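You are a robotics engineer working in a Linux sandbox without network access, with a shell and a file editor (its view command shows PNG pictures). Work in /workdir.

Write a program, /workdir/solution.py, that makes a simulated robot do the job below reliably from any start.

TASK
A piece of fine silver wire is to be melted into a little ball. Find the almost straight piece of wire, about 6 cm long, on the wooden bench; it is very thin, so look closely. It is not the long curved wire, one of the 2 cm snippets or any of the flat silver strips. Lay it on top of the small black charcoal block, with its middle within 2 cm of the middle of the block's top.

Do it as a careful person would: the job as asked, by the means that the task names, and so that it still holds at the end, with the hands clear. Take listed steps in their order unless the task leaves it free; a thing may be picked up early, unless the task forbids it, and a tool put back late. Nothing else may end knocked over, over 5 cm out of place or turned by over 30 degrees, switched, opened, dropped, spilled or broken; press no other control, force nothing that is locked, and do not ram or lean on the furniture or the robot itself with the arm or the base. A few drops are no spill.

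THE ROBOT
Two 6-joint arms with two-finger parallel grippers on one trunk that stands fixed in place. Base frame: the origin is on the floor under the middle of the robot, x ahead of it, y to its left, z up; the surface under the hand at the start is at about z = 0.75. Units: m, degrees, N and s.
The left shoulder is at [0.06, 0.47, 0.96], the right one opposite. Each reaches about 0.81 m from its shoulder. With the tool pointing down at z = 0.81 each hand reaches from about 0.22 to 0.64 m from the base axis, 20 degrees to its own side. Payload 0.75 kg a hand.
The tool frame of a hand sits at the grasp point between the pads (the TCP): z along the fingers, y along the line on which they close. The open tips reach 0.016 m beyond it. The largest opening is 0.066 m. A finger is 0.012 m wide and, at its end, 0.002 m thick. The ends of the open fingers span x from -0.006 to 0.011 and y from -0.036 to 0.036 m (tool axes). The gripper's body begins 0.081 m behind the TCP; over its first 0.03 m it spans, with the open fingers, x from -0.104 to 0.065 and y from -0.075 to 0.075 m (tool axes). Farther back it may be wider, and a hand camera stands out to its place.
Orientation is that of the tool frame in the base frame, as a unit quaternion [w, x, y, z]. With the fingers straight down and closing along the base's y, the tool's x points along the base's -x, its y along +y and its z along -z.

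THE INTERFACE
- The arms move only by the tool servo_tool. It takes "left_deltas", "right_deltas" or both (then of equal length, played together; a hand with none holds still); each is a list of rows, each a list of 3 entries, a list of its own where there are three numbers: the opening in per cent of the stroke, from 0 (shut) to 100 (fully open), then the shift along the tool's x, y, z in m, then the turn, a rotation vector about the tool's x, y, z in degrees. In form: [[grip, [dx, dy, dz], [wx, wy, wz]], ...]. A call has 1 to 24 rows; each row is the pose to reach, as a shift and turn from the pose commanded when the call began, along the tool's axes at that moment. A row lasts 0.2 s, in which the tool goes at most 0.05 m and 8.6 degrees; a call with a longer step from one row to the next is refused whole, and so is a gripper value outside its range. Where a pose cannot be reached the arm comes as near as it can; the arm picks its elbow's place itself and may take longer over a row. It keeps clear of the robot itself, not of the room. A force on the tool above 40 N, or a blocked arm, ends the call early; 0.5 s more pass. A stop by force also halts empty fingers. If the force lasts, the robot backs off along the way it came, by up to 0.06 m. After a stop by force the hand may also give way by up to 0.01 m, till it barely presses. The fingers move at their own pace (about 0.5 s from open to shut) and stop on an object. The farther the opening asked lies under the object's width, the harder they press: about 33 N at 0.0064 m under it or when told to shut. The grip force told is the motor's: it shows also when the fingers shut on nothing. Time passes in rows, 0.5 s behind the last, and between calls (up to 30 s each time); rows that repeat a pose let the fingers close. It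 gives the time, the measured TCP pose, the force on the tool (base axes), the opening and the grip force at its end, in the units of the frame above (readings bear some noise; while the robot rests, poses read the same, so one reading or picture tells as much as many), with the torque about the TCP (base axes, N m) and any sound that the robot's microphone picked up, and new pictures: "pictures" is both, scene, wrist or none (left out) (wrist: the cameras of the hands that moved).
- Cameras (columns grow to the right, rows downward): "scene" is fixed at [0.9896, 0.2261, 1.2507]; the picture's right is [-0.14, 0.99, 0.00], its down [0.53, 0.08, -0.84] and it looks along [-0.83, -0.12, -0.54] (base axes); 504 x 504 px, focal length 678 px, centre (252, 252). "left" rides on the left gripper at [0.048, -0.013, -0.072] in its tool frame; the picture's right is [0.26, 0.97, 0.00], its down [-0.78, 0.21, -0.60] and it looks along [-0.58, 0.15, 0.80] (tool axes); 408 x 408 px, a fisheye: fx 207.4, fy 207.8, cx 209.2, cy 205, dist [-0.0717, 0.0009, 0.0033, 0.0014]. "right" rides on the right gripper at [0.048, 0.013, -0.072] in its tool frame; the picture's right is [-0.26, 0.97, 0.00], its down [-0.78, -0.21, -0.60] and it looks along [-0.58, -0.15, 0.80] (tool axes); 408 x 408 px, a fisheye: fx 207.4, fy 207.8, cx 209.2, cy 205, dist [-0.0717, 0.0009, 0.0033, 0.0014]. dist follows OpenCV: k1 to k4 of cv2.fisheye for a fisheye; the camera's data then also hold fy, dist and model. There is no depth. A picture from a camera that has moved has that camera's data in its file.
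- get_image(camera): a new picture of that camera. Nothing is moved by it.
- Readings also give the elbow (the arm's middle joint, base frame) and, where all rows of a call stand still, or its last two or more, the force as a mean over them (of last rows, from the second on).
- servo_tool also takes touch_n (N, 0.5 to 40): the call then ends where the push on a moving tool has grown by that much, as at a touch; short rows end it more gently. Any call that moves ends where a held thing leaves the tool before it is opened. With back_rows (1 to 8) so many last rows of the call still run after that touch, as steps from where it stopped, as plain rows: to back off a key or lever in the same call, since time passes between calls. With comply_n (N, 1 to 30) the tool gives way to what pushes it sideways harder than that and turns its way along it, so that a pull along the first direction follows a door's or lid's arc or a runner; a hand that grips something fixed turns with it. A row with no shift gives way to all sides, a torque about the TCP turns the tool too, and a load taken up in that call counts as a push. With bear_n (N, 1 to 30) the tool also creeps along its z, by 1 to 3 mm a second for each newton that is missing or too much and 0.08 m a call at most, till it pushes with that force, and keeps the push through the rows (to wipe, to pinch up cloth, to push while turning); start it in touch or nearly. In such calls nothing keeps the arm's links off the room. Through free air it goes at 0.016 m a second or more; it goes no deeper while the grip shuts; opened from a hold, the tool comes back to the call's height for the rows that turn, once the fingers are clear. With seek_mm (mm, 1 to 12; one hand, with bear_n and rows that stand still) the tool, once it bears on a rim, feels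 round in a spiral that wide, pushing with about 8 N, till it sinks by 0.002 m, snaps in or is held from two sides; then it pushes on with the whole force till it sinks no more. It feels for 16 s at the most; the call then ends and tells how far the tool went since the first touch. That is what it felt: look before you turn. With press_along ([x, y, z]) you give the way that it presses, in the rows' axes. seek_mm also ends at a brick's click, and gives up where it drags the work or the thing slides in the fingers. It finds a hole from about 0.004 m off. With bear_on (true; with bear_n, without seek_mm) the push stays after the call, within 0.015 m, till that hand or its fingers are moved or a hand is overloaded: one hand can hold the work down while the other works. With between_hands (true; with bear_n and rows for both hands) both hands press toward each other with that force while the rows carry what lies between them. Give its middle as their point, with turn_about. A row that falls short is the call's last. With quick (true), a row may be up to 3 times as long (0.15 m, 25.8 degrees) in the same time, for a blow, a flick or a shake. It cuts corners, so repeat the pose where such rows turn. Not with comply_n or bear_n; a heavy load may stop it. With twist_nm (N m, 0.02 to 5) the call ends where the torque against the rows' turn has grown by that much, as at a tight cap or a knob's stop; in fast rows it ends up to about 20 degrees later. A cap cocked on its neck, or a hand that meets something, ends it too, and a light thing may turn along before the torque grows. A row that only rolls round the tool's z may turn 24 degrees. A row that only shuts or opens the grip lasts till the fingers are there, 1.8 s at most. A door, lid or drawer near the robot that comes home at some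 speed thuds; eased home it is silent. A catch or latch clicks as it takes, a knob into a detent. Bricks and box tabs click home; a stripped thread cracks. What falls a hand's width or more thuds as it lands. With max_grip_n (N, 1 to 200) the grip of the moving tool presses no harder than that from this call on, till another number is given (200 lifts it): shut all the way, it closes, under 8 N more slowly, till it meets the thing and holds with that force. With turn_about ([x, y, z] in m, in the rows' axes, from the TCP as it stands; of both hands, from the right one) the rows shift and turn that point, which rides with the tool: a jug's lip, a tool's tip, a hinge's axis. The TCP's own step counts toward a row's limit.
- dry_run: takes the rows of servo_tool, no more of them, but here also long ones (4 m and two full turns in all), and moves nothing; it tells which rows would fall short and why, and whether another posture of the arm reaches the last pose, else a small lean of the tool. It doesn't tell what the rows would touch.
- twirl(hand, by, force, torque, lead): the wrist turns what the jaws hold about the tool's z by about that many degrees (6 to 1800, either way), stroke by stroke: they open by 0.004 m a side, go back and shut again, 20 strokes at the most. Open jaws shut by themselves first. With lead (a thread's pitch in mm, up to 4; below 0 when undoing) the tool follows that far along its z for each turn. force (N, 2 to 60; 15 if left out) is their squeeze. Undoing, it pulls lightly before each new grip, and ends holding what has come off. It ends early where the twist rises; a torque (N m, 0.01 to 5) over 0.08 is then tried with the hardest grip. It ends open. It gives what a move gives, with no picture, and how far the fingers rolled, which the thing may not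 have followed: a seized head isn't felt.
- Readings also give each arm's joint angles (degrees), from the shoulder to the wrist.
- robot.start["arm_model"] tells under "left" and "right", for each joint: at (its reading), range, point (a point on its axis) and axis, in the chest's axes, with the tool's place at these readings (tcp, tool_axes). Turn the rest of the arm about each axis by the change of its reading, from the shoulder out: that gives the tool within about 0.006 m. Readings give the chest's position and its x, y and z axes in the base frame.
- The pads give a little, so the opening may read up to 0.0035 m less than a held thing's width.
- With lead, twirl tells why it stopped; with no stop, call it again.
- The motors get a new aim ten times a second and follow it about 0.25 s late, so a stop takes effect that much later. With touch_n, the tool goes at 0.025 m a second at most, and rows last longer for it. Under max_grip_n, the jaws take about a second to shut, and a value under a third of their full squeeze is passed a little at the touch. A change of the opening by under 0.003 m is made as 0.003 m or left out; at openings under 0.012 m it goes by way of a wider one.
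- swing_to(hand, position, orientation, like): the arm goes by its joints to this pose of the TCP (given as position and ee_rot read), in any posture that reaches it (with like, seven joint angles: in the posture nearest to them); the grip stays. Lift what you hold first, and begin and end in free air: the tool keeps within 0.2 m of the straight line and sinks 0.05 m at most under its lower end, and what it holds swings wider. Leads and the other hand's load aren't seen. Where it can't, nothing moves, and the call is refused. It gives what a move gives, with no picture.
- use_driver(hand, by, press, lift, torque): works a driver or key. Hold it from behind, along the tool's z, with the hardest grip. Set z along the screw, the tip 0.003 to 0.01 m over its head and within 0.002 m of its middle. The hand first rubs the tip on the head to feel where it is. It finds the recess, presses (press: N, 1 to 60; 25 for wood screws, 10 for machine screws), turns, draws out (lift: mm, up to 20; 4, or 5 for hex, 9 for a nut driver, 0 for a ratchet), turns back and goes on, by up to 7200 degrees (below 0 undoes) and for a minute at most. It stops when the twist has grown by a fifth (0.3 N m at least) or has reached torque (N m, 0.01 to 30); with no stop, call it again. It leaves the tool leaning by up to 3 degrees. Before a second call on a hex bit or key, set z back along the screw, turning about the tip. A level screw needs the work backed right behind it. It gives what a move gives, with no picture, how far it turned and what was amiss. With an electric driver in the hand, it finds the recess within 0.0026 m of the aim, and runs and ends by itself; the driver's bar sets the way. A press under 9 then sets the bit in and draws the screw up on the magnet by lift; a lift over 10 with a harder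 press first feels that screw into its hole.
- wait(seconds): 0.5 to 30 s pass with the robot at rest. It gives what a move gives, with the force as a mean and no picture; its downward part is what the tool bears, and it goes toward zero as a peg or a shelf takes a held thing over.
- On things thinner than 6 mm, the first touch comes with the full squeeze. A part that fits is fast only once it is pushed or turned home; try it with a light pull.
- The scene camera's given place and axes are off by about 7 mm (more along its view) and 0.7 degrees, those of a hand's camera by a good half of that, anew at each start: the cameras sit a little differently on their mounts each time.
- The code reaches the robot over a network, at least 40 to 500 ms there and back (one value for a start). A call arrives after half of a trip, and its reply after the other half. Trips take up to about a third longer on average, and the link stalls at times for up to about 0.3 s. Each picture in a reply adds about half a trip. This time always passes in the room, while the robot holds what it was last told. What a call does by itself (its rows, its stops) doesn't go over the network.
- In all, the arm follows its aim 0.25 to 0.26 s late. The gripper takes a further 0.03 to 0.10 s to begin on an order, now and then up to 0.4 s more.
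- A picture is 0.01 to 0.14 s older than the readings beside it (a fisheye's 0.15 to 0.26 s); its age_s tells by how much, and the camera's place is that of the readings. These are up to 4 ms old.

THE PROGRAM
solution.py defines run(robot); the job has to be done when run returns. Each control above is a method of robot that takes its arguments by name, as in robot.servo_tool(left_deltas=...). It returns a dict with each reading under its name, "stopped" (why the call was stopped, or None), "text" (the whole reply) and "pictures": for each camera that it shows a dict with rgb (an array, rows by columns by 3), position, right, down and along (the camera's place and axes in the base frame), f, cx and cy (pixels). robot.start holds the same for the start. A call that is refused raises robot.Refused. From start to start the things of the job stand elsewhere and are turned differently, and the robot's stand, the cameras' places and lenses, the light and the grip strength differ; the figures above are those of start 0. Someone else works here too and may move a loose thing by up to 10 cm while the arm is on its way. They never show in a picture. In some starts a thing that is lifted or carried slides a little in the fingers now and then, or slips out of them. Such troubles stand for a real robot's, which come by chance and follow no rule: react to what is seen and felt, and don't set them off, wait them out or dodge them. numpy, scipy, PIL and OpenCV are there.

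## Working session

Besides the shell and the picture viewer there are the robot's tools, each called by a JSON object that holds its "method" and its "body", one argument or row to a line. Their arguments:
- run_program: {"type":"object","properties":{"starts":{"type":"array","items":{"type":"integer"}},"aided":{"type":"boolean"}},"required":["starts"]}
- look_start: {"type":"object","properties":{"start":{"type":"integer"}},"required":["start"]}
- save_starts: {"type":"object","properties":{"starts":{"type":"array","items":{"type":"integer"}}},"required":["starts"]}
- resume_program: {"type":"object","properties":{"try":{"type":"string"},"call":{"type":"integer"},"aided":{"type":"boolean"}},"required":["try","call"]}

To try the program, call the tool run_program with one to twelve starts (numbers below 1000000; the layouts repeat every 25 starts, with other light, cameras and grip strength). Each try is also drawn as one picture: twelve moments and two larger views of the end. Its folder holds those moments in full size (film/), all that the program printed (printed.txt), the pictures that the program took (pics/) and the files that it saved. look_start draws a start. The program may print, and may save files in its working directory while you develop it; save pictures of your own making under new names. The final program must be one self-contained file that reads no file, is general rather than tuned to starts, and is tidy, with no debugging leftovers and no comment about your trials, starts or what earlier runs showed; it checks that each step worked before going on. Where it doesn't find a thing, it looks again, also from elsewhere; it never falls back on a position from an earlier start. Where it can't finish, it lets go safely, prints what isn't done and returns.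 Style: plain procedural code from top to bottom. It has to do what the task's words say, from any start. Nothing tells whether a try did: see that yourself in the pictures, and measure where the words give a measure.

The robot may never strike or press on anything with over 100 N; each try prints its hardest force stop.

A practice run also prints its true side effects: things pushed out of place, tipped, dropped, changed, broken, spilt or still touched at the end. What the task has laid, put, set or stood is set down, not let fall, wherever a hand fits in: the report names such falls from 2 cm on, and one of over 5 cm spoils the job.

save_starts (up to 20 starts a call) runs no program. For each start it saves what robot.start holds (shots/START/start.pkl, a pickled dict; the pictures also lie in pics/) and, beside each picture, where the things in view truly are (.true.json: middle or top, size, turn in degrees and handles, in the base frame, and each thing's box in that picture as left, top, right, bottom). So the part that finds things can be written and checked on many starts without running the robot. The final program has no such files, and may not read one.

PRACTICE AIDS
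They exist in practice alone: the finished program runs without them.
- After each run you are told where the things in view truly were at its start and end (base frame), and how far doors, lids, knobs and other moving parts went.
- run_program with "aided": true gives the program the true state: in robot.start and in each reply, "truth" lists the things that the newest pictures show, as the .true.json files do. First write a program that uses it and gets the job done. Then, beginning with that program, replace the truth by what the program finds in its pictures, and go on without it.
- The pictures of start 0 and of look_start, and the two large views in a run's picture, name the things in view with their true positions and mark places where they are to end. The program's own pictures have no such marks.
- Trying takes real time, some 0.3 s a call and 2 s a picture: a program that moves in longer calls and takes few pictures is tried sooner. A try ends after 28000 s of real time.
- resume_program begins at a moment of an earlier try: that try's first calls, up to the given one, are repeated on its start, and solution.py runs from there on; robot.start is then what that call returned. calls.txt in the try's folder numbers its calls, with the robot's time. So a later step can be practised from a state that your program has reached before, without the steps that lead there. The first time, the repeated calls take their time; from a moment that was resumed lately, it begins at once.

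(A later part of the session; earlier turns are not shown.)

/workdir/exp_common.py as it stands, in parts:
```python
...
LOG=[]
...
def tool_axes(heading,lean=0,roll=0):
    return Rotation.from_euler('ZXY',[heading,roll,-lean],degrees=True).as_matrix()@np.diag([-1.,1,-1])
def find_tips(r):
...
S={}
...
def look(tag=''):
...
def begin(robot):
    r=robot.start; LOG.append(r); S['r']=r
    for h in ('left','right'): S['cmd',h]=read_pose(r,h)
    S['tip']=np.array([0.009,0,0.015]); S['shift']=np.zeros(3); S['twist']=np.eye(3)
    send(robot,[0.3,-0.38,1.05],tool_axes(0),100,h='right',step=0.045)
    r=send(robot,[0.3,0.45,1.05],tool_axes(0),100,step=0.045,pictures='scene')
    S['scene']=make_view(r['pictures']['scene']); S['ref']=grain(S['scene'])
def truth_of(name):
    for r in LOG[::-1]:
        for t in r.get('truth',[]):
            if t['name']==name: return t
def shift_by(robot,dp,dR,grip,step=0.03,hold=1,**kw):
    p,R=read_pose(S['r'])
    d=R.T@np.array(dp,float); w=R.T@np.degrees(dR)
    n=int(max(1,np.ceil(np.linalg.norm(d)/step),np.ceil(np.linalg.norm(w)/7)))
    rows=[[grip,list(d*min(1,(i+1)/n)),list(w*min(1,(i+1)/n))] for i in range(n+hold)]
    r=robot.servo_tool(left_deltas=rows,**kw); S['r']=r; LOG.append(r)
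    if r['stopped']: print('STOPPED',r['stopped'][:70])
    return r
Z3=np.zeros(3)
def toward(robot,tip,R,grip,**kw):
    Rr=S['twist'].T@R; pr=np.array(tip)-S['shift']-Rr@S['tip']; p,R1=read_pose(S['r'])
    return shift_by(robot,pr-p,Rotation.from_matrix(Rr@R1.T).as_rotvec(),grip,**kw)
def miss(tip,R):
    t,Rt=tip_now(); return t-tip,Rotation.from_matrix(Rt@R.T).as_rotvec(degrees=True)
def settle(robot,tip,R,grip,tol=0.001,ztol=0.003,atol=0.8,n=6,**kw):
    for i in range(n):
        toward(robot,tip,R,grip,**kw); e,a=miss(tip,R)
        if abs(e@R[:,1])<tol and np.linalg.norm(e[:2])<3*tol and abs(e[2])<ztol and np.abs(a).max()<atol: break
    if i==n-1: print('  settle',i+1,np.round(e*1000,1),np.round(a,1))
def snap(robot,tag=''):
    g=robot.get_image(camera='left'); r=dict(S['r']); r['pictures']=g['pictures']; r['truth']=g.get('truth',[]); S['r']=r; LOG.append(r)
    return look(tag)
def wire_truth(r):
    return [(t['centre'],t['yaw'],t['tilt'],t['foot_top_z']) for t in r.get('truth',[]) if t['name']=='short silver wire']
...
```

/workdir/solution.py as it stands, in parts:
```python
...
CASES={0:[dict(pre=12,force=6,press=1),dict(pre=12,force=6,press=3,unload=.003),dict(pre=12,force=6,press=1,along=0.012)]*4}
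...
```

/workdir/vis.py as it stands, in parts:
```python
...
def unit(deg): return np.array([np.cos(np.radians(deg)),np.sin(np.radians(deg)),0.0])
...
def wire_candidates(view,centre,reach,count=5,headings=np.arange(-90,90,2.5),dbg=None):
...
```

{"method": "run_program", "body": {
  "starts": [32,28],
  "aided": true
}}

```text
start 32: the program ran to its end; ended at 275 s after 176 calls; force stops 0; side effects: wire short on the floor; wire short was dropped, not set down; picture: runs/016_start32/film.png
truly, at the start (base frame, m): charcoal block middle [0.495, 0.158, 0.76], turned 25.0 degrees; soldering block middle [0.409, 0.556, 0.786], turned -69.0 degrees; long silver offcut middle [0.38, 0.331, 0.75], turned -90.0 degrees; third hand jaw middle [0.58, 0.439, 0.826], turned to -0.0 degrees (shut 0.0, open 10.0); brass tweezers arm middle [0.439, 0.327, 0.755], turned to -0.0 degrees (shut 0.0, open 4.0); soldering board middle [0.451, 0.565, 0.771], turned -90.0 degrees; brass tweezers middle [0.44, 0.321, 0.755], turned 46.0 degrees; silver bezel strip middle [0.328, 0.304, 0.751], turned -90.0 degrees; third hand arm middle [0.59, 0.401, 0.818], turned to 0.0 degrees (shut -25.0, open 50.0); first silver bezel strip bend middle [0.336, 0.286, 0.75], turned to 0.0 degrees (shut 0.0, open 80.0); wire rack middle [0.443, 0.576, 0.757], turned -90.0 degrees; second silver bezel strip bend middle [0.345, 0.27, 0.75], turned to 0.0 degrees (shut 0.0, open 80.0); soldering pick middle [0.434, 0.277, 0.754], turned 43.0 degrees; clear pot middle [0.332, 0.643, 0.789], turned -90.0 degrees; third silver bezel strip bend middle [0.352, 0.254, 0.751], turned to 0.0 degrees (shut 0.0, open 80.0); third hand swivel middle [0.61, 0.371, 0.818], turned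 to 0.0 degrees (shut -80.0, open 80.0)
truly, at the end (base frame, m): charcoal block middle [0.495, 0.158, 0.76], turned 25.0 degrees; fourth silver bezel strip bend middle [0.358, 0.241, 0.752], turned to 0.0 degrees (shut 0.0, open 80.0); third silver bezel strip bend middle [0.352, 0.254, 0.751], turned to 0.0 degrees (shut 0.0, open 80.0); second silver bezel strip bend middle [0.345, 0.27, 0.75], turned to 0.0 degrees (shut 0.0, open 80.0); first silver bezel strip bend middle [0.336, 0.286, 0.75], turned to 0.0 degrees (shut 0.0, open 80.0); silver bezel strip middle [0.328, 0.304, 0.751], turned -90.0 degrees; soldering pick middle [0.434, 0.277, 0.754], turned 43.0 degrees; long silver offcut middle [0.38, 0.331, 0.75], turned -90.0 degrees; short silver offcut middle [0.394, 0.328, 0.75], turned -90.0 degrees; silver star plate middle [0.47, 0.215, 0.75], turned -90.0 degrees; silver star plate middle [0.464, 0.243, 0.75], turned -90.0 degrees; brass tweezers middle [0.44, 0.321, 0.755], turned 46.0 degrees; brass tweezers arm middle [0.439, 0.327, 0.755], turned to -0.0 degrees (shut 0.0, open 4.0); silver star plate middle [0.487, 0.276, 0.75], turned -90.0 degrees; butane blowtorch middle [0.585, 0.041, 0.821], turned -90.0 degrees; jewellers hammer middle [0.39, -0.319, 0.762], turned 2.0 degrees
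truly, parts that move: third hand jaw turns from 0 (shut) to 10 (open) degrees: -0 at the start, -0 to -0 on the way, -0 at the end; brass tweezers arm turns from 0 (shut) to 4 (open) degrees: -0 at the start, -0 to -0 on the way, -0 at the end; third hand arm turns from -25 (shut) to 50 (open) degrees: 0 at the start, 0 to 0 on the way, 0 at the end; first silver bezel strip bend turns from 0 (shut) to 80 (open) degrees: 0 at the start, 0 to 0 on the way, 0 at the end; second silver bezel strip bend turns from 0 (shut) to 80 (open) degrees: 0 at the start, 0 to 0 on the way, 0 at the end; third silver bezel strip bend turns from 0 (shut) to 80 (open) degrees: 0 at the start, 0 to 0 on the way, 0 at the end; third hand swivel turns from -80 (shut) to 80 (open) degrees: 0 at the start, 0 to 0 on the way, 0 at the end; torch igniter button slides from 0 (shut) to 5 (open) mm: -0 at the start, -0 to -0 on the way, -0 at the end
look survey 270 338 shift [16.3 24.5 -6.2] twist [1.3 2.  0. ] tip [0.4354 0.078  0.927 ]
[12, 6, 1] 7.9/ 0.0 z14.7 Fz  9 w0 t0 | off 0.1 h -1.9 | SHUT 0.6/ 1.5 z14.8 Fz  6 w1 t20 | 0.4/ 1.6 z14.9 Fz -0 w4 t20 | 0.6/ 1.2 z19.5 Fz-10 w8 t20 | UP 0.6/ 1.4 z48.0 Fz-10 w37 t19 HELD
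[12, 6, 3, 0.003] 9.7/ 0.8 z15.0 Fz  9 w0 t180 | 9.7/ 0.1 z15.1 Fz  1 w0 t180 | off -0.6 h -1.2 | SHUT 0.0/20.1 z15.5 Fz  6 w2 t110 | 0.0/20.0 z15.6 Fz -8 w2 t117 | 0.0/20.2 z23.2 Fz-10 w0 t180 | UP 0.0/20.2 z51.6 Fz -9 w0 t180 
[12, 6, 1, 0.012] 9.7/ 0.6 z15.1 Fz  8 w0 t180 | off 1.7 h -1.5 | SHUT 0.0/11.7 z15.3 Fz 11 w1 t176 | 0.0/11.8 z16.0 Fz -3 w0 t180 | 0.0/11.5 z20.5 Fz-10 w0 t180 | UP 0.0/12.2 z48.2 Fz -9 w0 t180 
[12, 6, 1] 8.3/ 0.0 z15.0 Fz  8 w0 t180 | off 0.5 h -1.9 | SHUT 0.9/ 0.7 z14.8 Fz 11 w0 t180 | 0.8/ 0.0 z15.1 Fz  0 w1 t161 | 0.6/ 0.0 z20.2 Fz-10 w0 t180 | UP 0.6/ 0.0 z48.9 Fz-10 w0 t180 HELD
[12, 6, 3, 0.003] 8.7/ 0.5 z14.9 Fz 10 w0 t180 | 8.3/ 0.0 z15.0 Fz  1 w0 t180 | off 0.4 h -1.8 | SHUT 0.8/ 0.0 z15.3 Fz  2 w2 t112 | 0.8/ 0.1 z15.9 Fz -9 w2 t116 | 0.8/ 0.0 z24.0 Fz-10 w0 t180 | UP 0.8/ 0.0 z53.0 Fz-10 w0 t180 HELD
[12, 6, 1, 0.012] 9.2/ 0.0 z14.9 Fz  7 w0 t180 | off -0.8 h -1.8 | SHUT 0.0/22.2 z15.4 Fz  9 w1 t177 | 0.0/21.9 z15.7 Fz -6 w0 t180 | 0.0/21.8 z20.7 Fz -9 w0 t180 | UP 0.0/21.6 z48.6 Fz-10 w0 t180 
STOPPED stopped in row 2 (left hand): the held thing left the tool; the comman
[12, 6, 1] 7.8/ 0.0 z14.8 Fz  8 w0 t180 | off -0.5 h -1.6 | SHUT 0.6/ 2.9 z14.8 Fz  6 w1 t160 | 0.0/ 0.0 z15.9 Fz  1 w0 t180 | 0.0/ 0.1 z17.3 Fz-10 w0 t180 | UP 0.0/ 0.1 z45.2 Fz-10 w0 t180 
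[12, 6, 3, 0.003] 8.4/ 1.0 z14.9 Fz  9 w0 t180 | 8.3/ 0.4 z15.0 Fz  2 w0 t180 | off 0.7 h -1.6 | SHUT 0.0/21.7 z15.8 Fz  3 w2 t110 | 0.0/22.1 z15.7 Fz -8 w0 t180 | 0.0/22.0 z24.5 Fz-10 w0 t180 | UP 0.0/21.8 z53.9 Fz-10 w0 t180 
[12, 6, 1, 0.012] 9.7/ 0.4 z14.9 Fz 10 w0 t180 | off 1.2 h -1.8 | SHUT 0.0/15.5 z14.9 Fz  8 w-706 t78 | 0.0/15.4 z15.1 Fz -3 w-750 t0 | 0.0/15.9 z19.0 Fz-10 w-750 t0 | UP 0.0/15.4 z47.9 Fz-11 w-750 t0 
scene []

start 28: the program ran to its end; ended at 117 s after 88 calls; force stops 0; side effects: wire short on the floor; wire short was dropped, not set down; picture: runs/016_start28/film.png
truly, at the start (base frame, m): short silver wire middle [0.345, -0.005, 0.75], turned -90.0 degrees; charcoal block middle [0.613, 0.098, 0.76], turned 179.0 degrees; torch gas knob middle [0.585, -0.1, 0.875], turned to 0.0 degrees (shut 0.0, open 120.0); torch igniter button middle [0.585, -0.075, 0.897], slid to -0.0 (shut 0.0, open 0.005); narrow silver ring middle [0.515, -0.18, 0.756], turned -90.0 degrees; blackened silver ring middle [0.51, -0.212, 0.757], turned -90.0 degrees; steel bench block middle [0.35, -0.3, 0.76], turned -86.0 degrees; butane blowtorch middle [0.585, -0.059, 0.821], turned -90.0 degrees; soldering pick middle [0.434, 0.177, 0.754], turned 43.0 degrees; wide silver ring middle [0.56, -0.18, 0.76], turned -90.0 degrees; second silver bezel strip bend middle [0.345, 0.17, 0.75], turned to 0.0 degrees (shut 0.0, open 80.0); third silver bezel strip bend middle [0.352, 0.154, 0.751], turned to 0.0 degrees (shut 0.0, open 80.0); first silver bezel strip bend middle [0.336, 0.186, 0.75], turned to 0.0 degrees (shut 0.0, open 80.0); fourth silver bezel strip bend middle [0.358, 0.141, 0.752], turned to 0.0 degrees (shut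 0.0, open 80.0); brass tweezers middle [0.44, 0.221, 0.755], turned 46.0 degrees; silver bezel strip middle [0.328, 0.204, 0.751], turned -90.0 degrees
truly, at the end (base frame, m): charcoal block middle [0.613, 0.098, 0.76], turned 179.0 degrees; third long silver wire bend middle [0.394, 0.0, 0.75], turned to -0.0 degrees (shut 0.0, open 80.0); second long silver wire bend middle [0.415, 0.029, 0.75], turned to -0.0 degrees (shut 0.0, open 80.0); first long silver wire bend middle [0.417, 0.064, 0.75], turned to -0.0 degrees (shut 0.0, open 80.0); long silver wire middle [0.403, 0.096, 0.75], turned -90.0 degrees; thin silver offcut middle [0.447, 0.086, 0.75], turned -90.0 degrees; silver star plate middle [0.47, 0.115, 0.75], turned -90.0 degrees; red stone middle [0.475, 0.114, 0.752], turned -60.0 degrees; fourth silver bezel strip bend middle [0.358, 0.141, 0.752], turned to 0.0 degrees (shut 0.0, open 80.0); opal stone middle [0.468, 0.137, 0.751], turned -90.0 degrees; purple stone middle [0.466, 0.142, 0.752], turned -90.0 degrees; silver star plate middle [0.464, 0.143, 0.75], turned -90.0 degrees; third silver bezel strip bend middle [0.352, 0.154, 0.751], turned to 0.0 degrees (shut 0.0, open 80.0); opal stone middle [0.468, 0.148, 0.751], turned -90.0 degrees; soldering pick middle [0.434, 0.177, 0.754], turned 43.0 degrees; butane blowtorch middle [0.585, -0.059, 0.821], turned -90.0 degrees
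truly, parts that move: torch gas knob turns from 0 (shut) to 120 (open) degrees: 0 at the start, 0 to 0 on the way, 0 at the end; torch igniter button slides from 0 (shut) to 5 (open) mm: -0 at the start, -0 to -0 on the way, -0 at the end; second silver bezel strip bend turns from 0 (shut) to 80 (open) degrees: 0 at the start, 0 to 0 on the way, 0 at the end; third silver bezel strip bend turns from 0 (shut) to 80 (open) degrees: 0 at the start, 0 to 0 on the way, 0 at the end; first silver bezel strip bend turns from 0 (shut) to 80 (open) degrees: 0 at the start, 0 to 0 on the way, 0 at the end; fourth silver bezel strip bend turns from 0 (shut) to 80 (open) degrees: 0 at the start, 0 to 0 on the way, 0 at the end; brass tweezers arm turns from 0 (shut) to 4 (open) degrees: -0 at the start, -0 to -0 on the way, -0 at the end; third hand jaw turns from 0 (shut) to 10 (open) degrees: -0 at the start, -0 to -0 on the way, -0 at the end
look survey 414 441 shift [-6.5  1.8  1.8] twist [-0.9  0.4  0.4] tip [0.4135 0.0555 0.9331]
[12, 6, 1] 8.1/ 0.1 z16.0 Fz  7 w0 t0 | off 1.3 h 1.1 | SHUT 0.0/26.3 z16.0 Fz  5 w6 t20 | 0.0/26.6 z16.2 Fz -1 w6 t20 | 0.0/26.8 z17.3 Fz -4 w7 t19 | UP 0.0/26.4 z41.0 Fz -8 w31 t19 HELD
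[12, 6, 3, 0.003] 9.5/ 0.5 z16.2 Fz  8 w0 t0 | 9.5/ 0.0 z16.3 Fz  3 w0 t0 | off 0.7 h 1.5 | SHUT 0.0/20.7 z17.0 Fz  4 w0 t0 | 0.0/21.1 z17.1 Fz -1 w0 t0 | 0.0/20.7 z18.2 Fz -5 w0 t0 | UP 0.0/21.0 z42.5 Fz -8 w0 t0 
  settle 6 [-0.3  0.1 -2.9] [0.1 0.1 0. ]
[12, 6, 1, 0.012] 9.8/ 0.0 z16.3 Fz  7 w0 t0 | off 0.3 h 1.3 | SHUT 0.0/18.1 z16.9 Fz  4 w0 t1 | 0.0/17.2 z17.1 Fz  1 w0 t0 | 0.0/17.9 z17.4 Fz -4 w0 t0 | UP 0.0/17.9 z38.1 Fz -8 w0 t0 
[12, 6, 1] 7.6/ 0.0 z16.1 Fz  7 w0 t0 | off -0.1 h 1.3 | SHUT 0.0/ 0.9 z16.1 Fz  6 w-706 t9 | 0.0/ 0.1 z16.3 Fz -1 w-750 t0 | 0.0/ 0.0 z16.5 Fz -5 w-750 t0 | UP 0.0/ 0.0 z40.1 Fz -8 w-750 t0 
no wire {'score': 0.180594339966774, 'at': array([0.43133402, 0.02189946, 0.75      ]), 'heading': np.float64(-68.5), 'side': -1, 'on': 0.2946704626083374, 'beyond': 0.0008887350559234619}
```

```bash
cd /workdir; cat > exp11.py <<'EOF'
def st(r):
    w=wire_truth(r)
    return '%.1f/%4.1f z%.1f Fz%3.0f'%(r['left_finger_gap']*1000,r['left_finger_force'],r['left_position'][2]*1000-750,r['left_contact_force'][2])+(' w%d t%d'%(round(w[0][0][2]*1000-750),w[0][2]) if w else ' none')
def trial(robot):
    begin(robot)
    r=toward(robot,[0.42,0.05,0.93],tool_axes(-45,10),100,hold=3,pictures='wrist'); t=find_tips(r); S['tip']=t[0]; look('survey')
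    S['tip']=S['tip']-[0.0055,0,0]
    off=None
    key=tuple(truth_of('charcoal block')['centre'][:2])
    for c_ in CASES.get(key,CASES[0]):
        force,press,unload,roll=[c_.get(k,d) for k,d in (('force',3),('press',1),('unload',0),('roll',0))]
        t=truth_of('short silver wire'); c=np.array(t['centre'],float); hd=(t['yaw']+(23.5 if t['tilt']<90 else -23.5)+150)%180-150
        at=c+(0 if off is None else off)
        toward(robot,[at[0],at[1],0.82],tool_axes(hd+90),100)
        settle(robot,[at[0],at[1],0.785],tool_axes(hd+90),100,tol=0.004,ztol=0.005,atol=3); v=snap(robot,'hover')
        w=wire_candidates(v,at,0.055,1,hd+np.arange(-8,9,1.))[0]
        if w['score']<0.3 or np.linalg.norm(w['at']-at)>0.035: print('no wire',w); return
        at=w['at']; hd=w['heading']; R=tool_axes(hd+90,0,roll); off=at-c
        g=at+unit(hd+90)*w['side']*WIRE_BOW
        settle(robot,[g[0],g[1],0.765],R,100,step=0.01,atol=0.5); snap(robot,'low')
        settle(robot,[g[0],g[1],0.755],R,100,step=0.005,atol=0.4)
        for k in range(4):
            z=S['r']['left_position'][2]; r=shift_by(robot,Z3,Z3,100,hold=5,bear_n=press)
            if z-r['left_position'][2]<0.00025 and r['left_contact_force'][2]>5: break
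        out=[st(r)]
        if unload: r=shift_by(robot,[0,0,unload],Z3,100,step=0.003); out.append(st(r))
        snap(robot,'down')
        e,a=miss(np.array([g[0],g[1],0.75]),tool_axes(hd+90)); out.append('off %.1f %.1f h %.1f roll %.2f'%(1000*e@unit(hd),1000*e@unit(hd+90),1000*e[2],a@unit(hd+90)))
        r=shift_by(robot,Z3,Z3,0,hold=0,max_grip_n=force,pictures='wrist'); out.append('SHUT '+st(r))
        r=shift_by(robot,[0,0,0.010],Z3,0,step=0.005,hold=0); out.append(st(r))
        r=shift_by(robot,[0,0,0.010],Z3,0,step=0.005,hold=0); out.append(st(r))
        r=shift_by(robot,[0,0,0.02],Z3,0,step=0.005,hold=0); out.append('UP '+st(r))
        held=(wire_truth(r) and wire_truth(r)[0][0][2]>0.755)
        print(list(c_.values()),' | '.join(out),'HELD' if held else '')
        if held:
            settle(robot,[g[0],g[1],0.755],R,0,step=0.005,tol=0.002)
            r=shift_by(robot,Z3,Z3,0,hold=5,bear_n=1)
            r=shift_by(robot,Z3,Z3,100,hold=1)
            r=shift_by(robot,[0,0,0.05],Z3,100,step=0.01,hold=2)
        r=shift_by(robot,Z3,Z3,100,hold=1,pictures='wrist')
        if not wire_truth(r): 
            r=robot.get_image(camera='scene'); LOG.append(r); print('scene',wire_truth(r))
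        if not wire_truth(r) or wire_truth(r)[0][0][2]<0.7: return
EOF
(cat vis.py exp_common.py; echo 'CASES={0:[dict(force=3,press=1),dict(force=5,press=1),dict(force=3,press=3,unload=.005),dict(force=5,press=3,unload=.005)]*2}'; cat exp11.py) > solution.py
```

```text
(no output)
```

{"method": "run_program", "body": {
  "starts": [7,28],
  "aided": true
}}

```text
start 7: the program ran to its end; ended at 56 s after 36 calls; force stops 0; side effects: wire short on the floor; wire short was dropped, not set down; picture: runs/017_start7/film.png
truly, at the start (base frame, m): short silver wire middle [0.337, 0.201, 0.75], turned -90.0 degrees; charcoal block middle [0.495, 0.158, 0.76], turned 25.0 degrees; soldering block middle [0.409, 0.556, 0.786], turned -69.0 degrees; third hand jaw middle [0.58, 0.439, 0.826], turned to -0.0 degrees (shut 0.0, open 10.0); long silver offcut middle [0.38, 0.331, 0.75], turned -90.0 degrees; short silver offcut middle [0.394, 0.328, 0.75], turned -90.0 degrees; brass tweezers arm middle [0.439, 0.327, 0.755], turned to -0.0 degrees (shut 0.0, open 4.0); brass tweezers middle [0.44, 0.321, 0.755], turned 46.0 degrees; soldering board middle [0.451, 0.565, 0.771], turned -90.0 degrees; third hand arm middle [0.59, 0.401, 0.818], turned to 0.0 degrees (shut -25.0, open 50.0); silver bezel strip middle [0.328, 0.304, 0.751], turned -90.0 degrees; wire rack middle [0.443, 0.576, 0.757], turned -90.0 degrees; first silver bezel strip bend middle [0.336, 0.286, 0.75], turned to 0.0 degrees (shut 0.0, open 80.0); soldering pick middle [0.434, 0.277, 0.754], turned 43.0 degrees; third hand swivel middle [0.61, 0.371, 0.818], turned to 0.0 degrees (shut -80.0, open 80.0); second silver bezel strip bend middle [0.345, 0.27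, 0.75], turned to 0.0 degrees (shut 0.0, open 80.0)
truly, at the end (base frame, m): charcoal block middle [0.495, 0.158, 0.76], turned 25.0 degrees; fourth silver bezel strip bend middle [0.358, 0.241, 0.752], turned to 0.0 degrees (shut 0.0, open 80.0); third silver bezel strip bend middle [0.352, 0.254, 0.751], turned to 0.0 degrees (shut 0.0, open 80.0); second silver bezel strip bend middle [0.345, 0.27, 0.75], turned to 0.0 degrees (shut 0.0, open 80.0); first silver bezel strip bend middle [0.336, 0.286, 0.75], turned to 0.0 degrees (shut 0.0, open 80.0); long silver wire middle [0.403, 0.196, 0.75], turned -90.0 degrees; silver bezel strip middle [0.328, 0.304, 0.751], turned -90.0 degrees; soldering pick middle [0.434, 0.277, 0.754], turned 43.0 degrees; thin silver offcut middle [0.447, 0.186, 0.75], turned -90.0 degrees; third long silver wire bend middle [0.394, 0.1, 0.75], turned to -0.0 degrees (shut 0.0, open 80.0); long silver offcut middle [0.38, 0.331, 0.75], turned -90.0 degrees; short silver offcut middle [0.394, 0.328, 0.75], turned -90.0 degrees; brass tweezers middle [0.44, 0.321, 0.755], turned 46.0 degrees; silver star plate middle [0.464, 0.243, 0.75], turned -90.0 degrees; silver star plate middle [0.47, 0.215, 0.75], turned -90.0 degrees; brass tweezers arm middle [0.439, 0.327, 0.755], turned to -0.0 degrees (shut 0.0, open 4.0)
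truly, parts that move: third hand jaw turns from 0 (shut) to 10 (open) degrees: -0 at the start, -0 to -0 on the way, -0 at the end; brass tweezers arm turns from 0 (shut) to 4 (open) degrees: -0 at the start, -0 to -0 on the way, -0 at the end; third hand arm turns from -25 (shut) to 50 (open) degrees: 0 at the start, 0 to 0 on the way, 0 at the end; first silver bezel strip bend turns from 0 (shut) to 80 (open) degrees: 0 at the start, 0 to 0 on the way, 0 at the end; third hand swivel turns from -80 (shut) to 80 (open) degrees: 0 at the start, 0 to 0 on the way, 0 at the end; second silver bezel strip bend turns from 0 (shut) to 80 (open) degrees: 0 at the start, 0 to 0 on the way, 0 at the end; torch igniter button slides from 0 (shut) to 5 (open) mm: -0 at the start, -0 to -0 on the way, -0 at the end; torch gas knob turns from 0 (shut) to 120 (open) degrees: 0 at the start, 0 to 0 on the way, 0 at the end
look survey 331 348 shift [10.7 10.   2. ] twist [ 0.7  2.4 -0.1] tip [0.4263 0.0641 0.9294]
STOPPED stopped in row 2 (left hand): the held thing left the tool; the comman
[3, 1] 65.5/ 0.1 z15.2 Fz  9 w0 t0 | off 2.6 1.0 h 1.1 roll -0.20 | SHUT 57.0/ 2.0 z15.2 Fz  6 w0 t5 | 38.0/ 0.1 z16.1 Fz  0 w0 t0 | 23.0/ 0.1 z16.7 Fz-10 w0 t0 | UP 0.0/ 6.8 z37.0 Fz -9 w0 t0 
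[5, 1] 65.8/ 0.2 z15.1 Fz  9 w0 t0 | off -1.2 -0.2 h 1.0 roll 0.03 | SHUT 49.9/ 3.3 z15.2 Fz  9 w0 t1 | 33.6/ 0.2 z15.8 Fz -4 w0 t0 | 9.2/ 0.1 z20.1 Fz -8 w-695 t90 | UP 0.0/26.1 z39.7 Fz-10 w-695 t90 
scene []

start 28: the program ran to its end; ended at 33 s after 17 calls; force stops 0; side effects: wire short on the floor; wire short was dropped, not set down; picture: runs/017_start28/film.png
truly, at the start (base frame, m): short silver wire middle [0.345, -0.005, 0.75], turned -90.0 degrees; charcoal block middle [0.613, 0.098, 0.76], turned 179.0 degrees; torch gas knob middle [0.585, -0.1, 0.875], turned to 0.0 degrees (shut 0.0, open 120.0); torch igniter button middle [0.585, -0.075, 0.897], slid to -0.0 (shut 0.0, open 0.005); narrow silver ring middle [0.515, -0.18, 0.756], turned -90.0 degrees; blackened silver ring middle [0.51, -0.212, 0.757], turned -90.0 degrees; steel bench block middle [0.35, -0.3, 0.76], turned -86.0 degrees; butane blowtorch middle [0.585, -0.059, 0.821], turned -90.0 degrees; soldering pick middle [0.434, 0.177, 0.754], turned 43.0 degrees; wide silver ring middle [0.56, -0.18, 0.76], turned -90.0 degrees; second silver bezel strip bend middle [0.345, 0.17, 0.75], turned to 0.0 degrees (shut 0.0, open 80.0); third silver bezel strip bend middle [0.352, 0.154, 0.751], turned to 0.0 degrees (shut 0.0, open 80.0); first silver bezel strip bend middle [0.336, 0.186, 0.75], turned to 0.0 degrees (shut 0.0, open 80.0); fourth silver bezel strip bend middle [0.358, 0.141, 0.752], turned to 0.0 degrees (shut 0.0, open 80.0); brass tweezers middle [0.44, 0.221, 0.755], turned 46.0 degrees; silver bezel strip middle [0.328, 0.204, 0.751], turned -90.0 degrees
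truly, at the end (base frame, m): charcoal block middle [0.613, 0.098, 0.76], turned 179.0 degrees; third long silver wire bend middle [0.394, 0.0, 0.75], turned to -0.0 degrees (shut 0.0, open 80.0); thin silver offcut middle [0.447, 0.086, 0.75], turned -90.0 degrees; fourth silver bezel strip bend middle [0.358, 0.141, 0.752], turned to 0.0 degrees (shut 0.0, open 80.0); third silver bezel strip bend middle [0.352, 0.154, 0.751], turned to 0.0 degrees (shut 0.0, open 80.0); second silver bezel strip bend middle [0.345, 0.17, 0.75], turned to 0.0 degrees (shut 0.0, open 80.0); silver star plate middle [0.47, 0.115, 0.75], turned -90.0 degrees; soldering pick middle [0.434, 0.177, 0.754], turned 43.0 degrees; first silver bezel strip bend middle [0.336, 0.186, 0.75], turned to 0.0 degrees (shut 0.0, open 80.0); silver star plate middle [0.464, 0.143, 0.75], turned -90.0 degrees; silver bezel strip middle [0.328, 0.204, 0.751], turned -90.0 degrees; brass tweezers middle [0.44, 0.221, 0.755], turned 46.0 degrees; silver star plate middle [0.487, 0.176, 0.75], turned -90.0 degrees; short silver offcut middle [0.394, 0.228, 0.75], turned -90.0 degrees; long silver offcut middle [0.38, 0.231, 0.75], turned -90.0 degrees; brass tweezers arm middle [0.439, 0.227, 0.755], turned to -0.0 degrees (shut 0.0, open 4.0)
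truly, parts that move: torch gas knob turns from 0 (shut) to 120 (open) degrees: 0 at the start, 0 to 0 on the way, 0 at the end; torch igniter button slides from 0 (shut) to 5 (open) mm: -0 at the start, -0 to -0 on the way, -0 at the end; second silver bezel strip bend turns from 0 (shut) to 80 (open) degrees: 0 at the start, 0 to 0 on the way, 0 at the end; third silver bezel strip bend turns from 0 (shut) to 80 (open) degrees: 0 at the start, 0 to 0 on the way, 0 at the end; first silver bezel strip bend turns from 0 (shut) to 80 (open) degrees: 0 at the start, 0 to 0 on the way, 0 at the end; fourth silver bezel strip bend turns from 0 (shut) to 80 (open) degrees: 0 at the start, 0 to 0 on the way, 0 at the end; brass tweezers arm turns from 0 (shut) to 4 (open) degrees: -0 at the start, -0 to -0 on the way, -0 at the end; third hand jaw turns from 0 (shut) to 10 (open) degrees: -0 at the start, -0 to -0 on the way, -0 at the end
look survey 416 443 shift [-6.5  1.8  1.8] twist [-0.9  0.4  0.4] tip [0.4112 0.0554 0.9329]
[3, 1] 66.1/ 0.0 z16.1 Fz  6 w0 t0 | off -0.4 -1.1 h 0.8 roll -0.02 | SHUT 0.0/11.0 z16.4 Fz  4 w-697 t88 | 0.0/10.4 z16.1 Fz  3 w-750 t0 | 0.0/10.3 z16.2 Fz -6 w-750 t0 | UP 0.0/10.4 z30.8 Fz -7 w-750 t0
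```

```bash
cd /workdir; cat > exp12.py <<'EOF'
def st(r):
    w=wire_truth(r)
    return '%.1f/%.1f z%.1f Fz%.0f'%(r['left_finger_gap']*1000,r['left_finger_force'],r['left_position'][2]*1000-750,r['left_contact_force'][2])+(' w%d t%d'%(round(w[0][0][2]*1000-750),w[0][2]) if w else ' none')
def touch(robot,grip,press):
    for k in range(4):
        z=S['r']['left_position'][2]; r=shift_by(robot,Z3,Z3,grip,hold=5,bear_n=press)
        if z-r['left_position'][2]<0.00025 and r['left_contact_force'][2]>5: break
    return r
def trial(robot):
    begin(robot)
    r=toward(robot,[0.42,0.05,0.93],tool_axes(-45,10),100,hold=3,pictures='wrist'); t=find_tips(r); S['tip']=t[0]; look('survey')
    S['tip']=S['tip']-[0.0055,0,0]
    off=None
    key=tuple(truth_of('charcoal block')['centre'][:2])
    for c_ in CASES.get(key,CASES[0]):
        force,press,level,roll,shut=[c_.get(k,d) for k,d in (('force',3),('press',1),('level',0),('roll',0),('shut',84))]
        t=truth_of('short silver wire'); c=np.array(t['centre'],float); hd=(t['yaw']+(23.5 if t['tilt']<90 else -23.5)+150)%180-150
        at=c+(0 if off is None else off)
        toward(robot,[at[0],at[1],0.82],tool_axes(hd+90),100)
        settle(robot,[at[0],at[1],0.785],tool_axes(hd+90),100,tol=0.004,ztol=0.005,atol=3); v=snap(robot,'hover')
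        w=wire_candidates(v,at,0.055,1,hd+np.arange(-8,9,1.))[0]
        if w['score']<0.3 or np.linalg.norm(w['at']-at)>0.035: print('no wire',w); return
        at=w['at']; hd=w['heading']; R=tool_axes(hd+90,0,roll); off=at-c
        g=at+unit(hd+90)*w['side']*WIRE_BOW
        settle(robot,[g[0],g[1],0.765],R,100,step=0.01,atol=0.5); snap(robot,'low')
        settle(robot,[g[0],g[1],0.755],R,100,step=0.005,atol=0.4)
        def where():
            snap(robot,'down'); e,a=miss(np.array([g[0],g[1],0.75]),tool_axes(hd+90)); return 'off %.1f %.1f h %.1f roll %.2f'%(1000*e@unit(hd),1000*e@unit(hd+90),1000*e[2],a@unit(hd+90))
        r=touch(robot,100,1); out=[st(r),where()]
        if level:
            r=shift_by(robot,Z3,Z3,100,hold=10,bear_n=level); out+=[st(r),where()]
            r=shift_by(robot,Z3,Z3,100,hold=10,bear_n=press); out+=[st(r),where()]
        r=shift_by(robot,Z3,Z3,shut,hold=0,max_grip_n=force); out.append('\n     SHUT '+st(r))
        r=shift_by(robot,Z3,Z3,shut,hold=2); out.append(st(r))
        r=shift_by(robot,[0,0,0.045],Z3,shut,step=0.05,hold=1); out.append('UP '+st(r))
        held=(wire_truth(r) and wire_truth(r)[0][0][2]>0.755)
        print(list(c_.values()),' | '.join(out),'HELD' if held else '')
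        if held:
            settle(robot,[g[0],g[1],0.755],R,shut,step=0.005,tol=0.002)
            r=shift_by(robot,Z3,Z3,shut,hold=5,bear_n=1)
            r=shift_by(robot,Z3,Z3,100,hold=1)
            r=shift_by(robot,[0,0,0.05],Z3,100,step=0.01,hold=2)
        r=shift_by(robot,Z3,Z3,100,hold=1,pictures='wrist')
        if not wire_truth(r): 
            r=robot.get_image(camera='scene'); LOG.append(r); print('scene',wire_truth(r))
        if not wire_truth(r) or wire_truth(r)[0][0][2]<0.7: return
EOF
(cat vis.py exp_common.py; echo 'CASES={0:[dict(force=3,level=12),dict(force=4,level=12,shut=86),dict(force=2,level=8,shut=82)]*2}'; cat exp12.py) > solution.py
```

```text
(no output)
```

{"method": "run_program", "body": {
  "starts": [7,28],
  "aided": true
}}

```text
start 7: the program ran to its end; ended at 170 s after 127 calls; force stops 0; side effects: wire short was dropped, not set down; picture: runs/018_start7/film.png
truly, at the start (base frame, m): short silver wire middle [0.337, 0.201, 0.75], turned -90.0 degrees; charcoal block middle [0.495, 0.158, 0.76], turned 25.0 degrees; soldering block middle [0.409, 0.556, 0.786], turned -69.0 degrees; third hand jaw middle [0.58, 0.439, 0.826], turned to -0.0 degrees (shut 0.0, open 10.0); long silver offcut middle [0.38, 0.331, 0.75], turned -90.0 degrees; short silver offcut middle [0.394, 0.328, 0.75], turned -90.0 degrees; brass tweezers arm middle [0.439, 0.327, 0.755], turned to -0.0 degrees (shut 0.0, open 4.0); brass tweezers middle [0.44, 0.321, 0.755], turned 46.0 degrees; soldering board middle [0.451, 0.565, 0.771], turned -90.0 degrees; third hand arm middle [0.59, 0.401, 0.818], turned to 0.0 degrees (shut -25.0, open 50.0); silver bezel strip middle [0.328, 0.304, 0.751], turned -90.0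 degrees; wire rack middle [0.443, 0.576, 0.757], turned -90.0 degrees; first silver bezel strip bend middle [0.336, 0.286, 0.75], turned to 0.0 degrees (shut 0.0, open 80.0); soldering pick middle [0.434, 0.277, 0.754], turned 43.0 degrees; third hand swivel middle [0.61, 0.371, 0.818], turned to 0.0 degrees (shut -80.0, open 80.0); second silver bezel strip bend middle [0.345, 0.27, 0.75], turned to 0.0 degrees (shut 0.0, open 80.0)
truly, at the end (base frame, m): short silver wire middle [0.361, 0.242, 0.751], turned 97.0 degrees; charcoal block middle [0.495, 0.158, 0.76], turned 25.0 degrees; fourth silver bezel strip bend middle [0.358, 0.241, 0.752], turned to 0.0 degrees (shut 0.0, open 80.0); third silver bezel strip bend middle [0.352, 0.254, 0.751], turned to 0.0 degrees (shut 0.0, open 80.0); second silver bezel strip bend middle [0.345, 0.27, 0.75], turned to 0.0 degrees (shut 0.0, open 80.0); long silver wire middle [0.403, 0.196, 0.75], turned -90.0 degrees; first silver bezel strip bend middle [0.336, 0.286, 0.75], turned to 0.0 degrees (shut 0.0, open 80.0); silver bezel strip middle [0.328, 0.304, 0.751], turned -90.0 degrees; soldering pick middle [0.434, 0.277, 0.754], turned 43.0 degrees; thin silver offcut middle [0.447, 0.186, 0.75], turned -90.0 degrees; long silver offcut middle [0.38, 0.331, 0.75], turned -90.0 degrees; short silver offcut middle [0.394, 0.328, 0.75], turned -90.0 degrees; brass tweezers middle [0.44, 0.321, 0.755], turned 46.0 degrees; silver star plate middle [0.464, 0.243, 0.75], turned -90.0 degrees; silver star plate middle [0.47, 0.215, 0.75], turned -90.0 degrees; brass tweezers arm middle [0.439, 0.327, 0.755], turned to -0.0 degrees (shut 0.0, open 4.0)
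truly, parts that move: third hand jaw turns from 0 (shut) to 10 (open) degrees: -0 at the start, -0 to -0 on the way, -0 at the end; brass tweezers arm turns from 0 (shut) to 4 (open) degrees: -0 at the start, -0 to -0 on the way, -0 at the end; third hand arm turns from -25 (shut) to 50 (open) degrees: 0 at the start, 0 to 0 on the way, 0 at the end; first silver bezel strip bend turns from 0 (shut) to 80 (open) degrees: 0 at the start, 0 to 0 on the way, 0 at the end; third hand swivel turns from -80 (shut) to 80 (open) degrees: 0 at the start, 0 to 0 on the way, 0 at the end; second silver bezel strip bend turns from 0 (shut) to 80 (open) degrees: 0 at the start, 0 to 0 on the way, 0 at the end; torch igniter button slides from 0 (shut) to 5 (open) mm: -0 at the start, -0 to -0 on the way, -0 at the end; torch gas knob turns from 0 (shut) to 120 (open) degrees: 0 at the start, 0 to 0 on the way, 0 at the end
look survey 330 345 shift [10.7 10.2  2.1] twist [ 0.7  2.4 -0.1] tip [0.4251 0.0642 0.9295]
  settle 6 [-0.1  1.3 -0.8] [ 0.2 -0.   0.1]
[3, 12] 65.5/0.2 z15.3 Fz8 w0 t0 | off -1.8 0.5 h 1.4 roll 0.32 | 64.4/0.1 z15.0 Fz20 w0 t0 | off -1.2 0.7 h 1.5 roll 0.17 | 65.8/0.0 z15.4 Fz7 w0 t0 | off -1.9 0.7 h 1.7 roll 0.33 | 
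     SHUT 56.8/0.1 z15.1 Fz6 w1 t2 | 56.8/0.0 z15.0 Fz6 w1 t2 | UP 53.8/0.1 z46.0 Fz-10 w0 t0 
[4, 12, 86] 65.5/0.0 z15.1 Fz8 w0 t0 | off -1.3 0.2 h 1.5 roll -0.01 | 64.9/0.0 z14.8 Fz19 w0 t0 | off -1.2 0.1 h 1.2 roll -0.13 | 66.0/0.1 z15.1 Fz8 w0 t0 | off -1.5 0.4 h 1.5 roll 0.00 | 
     SHUT 57.3/0.3 z15.1 Fz6 w0 t0 | 57.3/0.0 z15.1 Fz7 w0 t0 | UP 57.3/0.0 z42.7 Fz-10 w0 t0 
[2, 8, 82] 65.8/0.1 z14.9 Fz8 w0 t0 | off -0.7 0.4 h 1.2 roll 0.08 | 65.3/0.0 z14.9 Fz15 w0 t0 | off -0.2 0.2 h 1.2 roll -0.16 | 66.0/0.1 z15.0 Fz10 w0 t0 | off -0.4 0.3 h 1.2 roll -0.13 | 
     SHUT 54.5/0.1 z15.4 Fz8 w0 t4 | 54.5/0.1 z15.4 Fz8 w0 t4 | UP 54.5/0.1 z42.4 Fz-11 w0 t0 
[3, 12] 65.1/0.0 z15.2 Fz8 w0 t0 | off 1.4 1.4 h 1.3 roll -0.01 | 64.2/0.0 z14.9 Fz20 w0 t0 | off 1.6 1.7 h 1.3 roll -0.15 | 65.3/0.0 z15.2 Fz6 w0 t0 | off 1.1 1.7 h 1.5 roll -0.08 | 
     SHUT 56.8/1.6 z15.3 Fz6 w0 t3 | 56.8/1.4 z15.3 Fz7 w0 t3 | UP 56.4/0.1 z45.8 Fz-9 w0 t0 
[4, 12, 86] 65.5/0.1 z15.1 Fz7 w0 t0 | off 0.7 1.9 h 1.5 roll -0.16 | 64.6/0.0 z14.8 Fz22 w0 t0 | off 1.4 1.9 h 1.3 roll -0.29 | 66.0/0.0 z15.2 Fz6 w0 t0 | off 0.7 1.9 h 1.5 roll -0.06 | 
     SHUT 57.5/2.6 z15.4 Fz7 w0 t5 | 57.5/2.8 z15.5 Fz8 w0 t4 | UP 56.8/0.1 z45.5 Fz-9 w0 t0 
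[2, 8, 82] 65.5/0.1 z15.2 Fz8 w0 t0 | off -0.7 -0.5 h 1.5 roll 0.13 | 65.1/0.0 z15.0 Fz16 w0 t0 | off -0.1 -0.2 h 1.4 roll -0.15 | 65.8/0.1 z15.1 Fz9 w0 t0 | off -0.5 -0.4 h 1.5 roll -0.03 | 
     SHUT 54.5/1.7 z14.9 Fz8 w1 t111 | 54.5/1.7 z14.9 Fz8 w1 t111 | UP 54.1/0.1 z42.5 Fz-9 w1 t111

start 28: the program ran to its end; ended at 183 s after 127 calls; force stops 0; side effects: none; picture: runs/018_start28/film.png
truly, at the start (base frame, m): short silver wire middle [0.345, -0.005, 0.75], turned -90.0 degrees; charcoal block middle [0.613, 0.098, 0.76], turned 179.0 degrees; torch gas knob middle [0.585, -0.1, 0.875], turned to 0.0 degrees (shut 0.0, open 120.0); torch igniter button middle [0.585, -0.075, 0.897], slid to -0.0 (shut 0.0, open 0.005); narrow silver ring middle [0.515, -0.18, 0.756], turned -90.0 degrees; blackened silver ring middle [0.51, -0.212, 0.757], turned -90.0 degrees; steel bench block middle [0.35, -0.3, 0.76], turned -86.0 degrees; butane blowtorch middle [0.585, -0.059, 0.821], turned -90.0 degrees; soldering pick middle [0.434, 0.177, 0.754], turned 43.0 degrees; wide silver ring middle [0.56, -0.18, 0.76], turned -90.0 degrees; second silver bezel strip bend middle [0.345, 0.17, 0.75], turned to 0.0 degrees (shut 0.0, open 80.0); third silver bezel strip bend middle [0.352, 0.154, 0.751], turned to 0.0 degrees (shut 0.0, open 80.0); first silver bezel strip bend middle [0.336, 0.186, 0.75], turned to 0.0 degrees (shut 0.0, open 80.0); fourth silver bezel strip bend middle [0.358, 0.141, 0.752], turned to 0.0 degrees (shut 0.0, open 80.0); brass tweezers middle [0.44, 0.221, 0.755], turned 46.0 degrees; silver bezel strip middle [0.328, 0.204, 0.751], turned -90.0 degrees
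truly, at the end (base frame, m): short silver wire middle [0.342, 0.009, 0.75], turned -83.0 degrees; charcoal block middle [0.613, 0.098, 0.76], turned 179.0 degrees; third long silver wire bend middle [0.394, 0.0, 0.75], turned to -0.0 degrees (shut 0.0, open 80.0); fourth silver bezel strip bend middle [0.358, 0.141, 0.752], turned to 0.0 degrees (shut 0.0, open 80.0); thin silver offcut middle [0.447, 0.086, 0.75], turned -90.0 degrees; third silver bezel strip bend middle [0.352, 0.154, 0.751], turned to 0.0 degrees (shut 0.0, open 80.0); second silver bezel strip bend middle [0.345, 0.17, 0.75], turned to 0.0 degrees (shut 0.0, open 80.0); silver star plate middle [0.47, 0.115, 0.75], turned -90.0 degrees; soldering pick middle [0.434, 0.177, 0.754], turned 43.0 degrees; first silver bezel strip bend middle [0.336, 0.186, 0.75], turned to 0.0 degrees (shut 0.0, open 80.0); silver star plate middle [0.464, 0.143, 0.75], turned -90.0 degrees; silver bezel strip middle [0.328, 0.204, 0.751], turned -90.0 degrees; brass tweezers middle [0.44, 0.221, 0.755], turned 46.0 degrees; silver star plate middle [0.487, 0.176, 0.75], turned -90.0 degrees; short silver offcut middle [0.394, 0.228, 0.75], turned -90.0 degrees; long silver offcut middle [0.38, 0.231, 0.75], turned -90.0 degrees
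truly, parts that move: torch gas knob turns from 0 (shut) to 120 (open) degrees: 0 at the start, 0 to 0 on the way, 0 at the end; torch igniter button slides from 0 (shut) to 5 (open) mm: -0 at the start, -0 to -0 on the way, -0 at the end; second silver bezel strip bend turns from 0 (shut) to 80 (open) degrees: 0 at the start, 0 to 0 on the way, 0 at the end; third silver bezel strip bend turns from 0 (shut) to 80 (open) degrees: 0 at the start, 0 to 0 on the way, 0 at the end; first silver bezel strip bend turns from 0 (shut) to 80 (open) degrees: 0 at the start, 0 to 0 on the way, 0 at the end; fourth silver bezel strip bend turns from 0 (shut) to 80 (open) degrees: 0 at the start, 0 to 0 on the way, 0 at the end; brass tweezers arm turns from 0 (shut) to 4 (open) degrees: -0 at the start, -0 to -0 on the way, -0 at the end; third hand jaw turns from 0 (shut) to 10 (open) degrees: -0 at the start, -0 to -0 on the way, -0 at the end
look survey 414 448 shift [-6.4  1.9  1.9] twist [-0.9  0.4  0.4] tip [0.413  0.0555 0.9332]
  settle 6 [-1.8  2.9 -1.9] [0.8 0.6 0.2]
STOPPED stopped in row 2 (left hand): the held thing left the tool; the comman
[3, 12] 65.8/0.0 z16.1 Fz8 w0 t0 | off 0.8 0.3 h 0.9 roll -0.08 | 66.1/0.2 z16.0 Fz17 w0 t0 | off 1.0 0.3 h 0.8 roll -0.06 | 66.1/0.0 z16.1 Fz9 w0 t0 | off 1.1 0.3 h 0.8 roll -0.03 | 
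     SHUT 57.1/2.9 z16.0 Fz7 w3 t11 | 57.1/2.2 z16.0 Fz8 w3 t11 | UP 56.3/0.1 z35.2 Fz-1 w0 t0 
[4, 12, 86] 66.1/0.0 z16.2 Fz7 w0 t0 | off 1.1 -0.0 h 0.9 roll -0.34 | 66.1/0.8 z16.2 Fz16 w0 t0 | off 1.2 -0.1 h 0.9 roll -0.47 | 66.1/0.1 z16.2 Fz8 w0 t0 | off 1.0 -0.0 h 0.9 roll -0.48 | 
     SHUT 57.1/1.6 z16.1 Fz7 w0 t0 | 57.4/0.8 z16.1 Fz7 w0 t0 | UP 56.8/0.0 z32.9 Fz-8 w0 t0 
[2, 8, 82] 65.5/0.0 z16.2 Fz6 w0 t0 | off -0.8 0.9 h 0.8 roll 0.18 | 64.7/0.0 z16.2 Fz13 w0 t0 | off -0.2 0.3 h 0.9 roll -0.03 | 65.5/0.1 z16.3 Fz9 w0 t0 | off -0.5 0.4 h 0.9 roll 0.18 | 
     SHUT 58.2/2.6 z16.2 Fz7 w0 t0 | 58.2/3.0 z16.2 Fz7 w0 t0 | UP 53.2/0.1 z34.5 Fz-8 w0 t0 
[3, 12] 66.1/0.0 z16.4 Fz7 w0 t0 | off 0.4 -0.2 h 1.2 roll -0.12 | 66.1/0.1 z16.3 Fz15 w0 t0 | off 0.4 -0.1 h 1.1 roll -0.25 | 66.1/0.0 z16.4 Fz8 w0 t0 | off 0.4 -0.1 h 1.2 roll -0.16 | 
     SHUT 63.8/2.2 z16.3 Fz7 w0 t0 | 63.8/1.9 z16.3 Fz9 w0 t0 | UP 56.0/0.0 z34.0 Fz-8 w0 t0 
[4, 12, 86] 66.1/0.1 z15.9 Fz9 w0 t0 | off 0.3 1.0 h 0.6 roll -0.09 | 66.1/0.3 z15.9 Fz16 w0 t0 | off 0.3 0.9 h 0.7 roll -0.21 | 66.1/0.1 z15.9 Fz8 w0 t0 | off 0.3 1.0 h 0.6 roll -0.10 | 
     SHUT 64.4/3.9 z15.9 Fz9 w0 t0 | 64.4/2.6 z15.9 Fz8 w0 t0 | UP 56.0/0.0 z35.8 Fz-5 w0 t0 
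[2, 8, 82] 65.5/0.0 z16.0 Fz6 w0 t0 | off -0.2 0.5 h 0.9 roll -0.03 | 66.1/0.2 z15.9 Fz11 w0 t0 | off 0.1 0.3 h 0.8 roll -0.21 | 66.1/0.1 z15.9 Fz7 w0 t0 | off 0.2 0.3 h 0.8 roll -0.17 | 
     SHUT 64.1/2.9 z15.9 Fz9 w0 t0 | 64.1/3.2 z15.9 Fz11 w0 t0 | UP 52.9/0.1 z36.1 Fz-6 w0 t0
```

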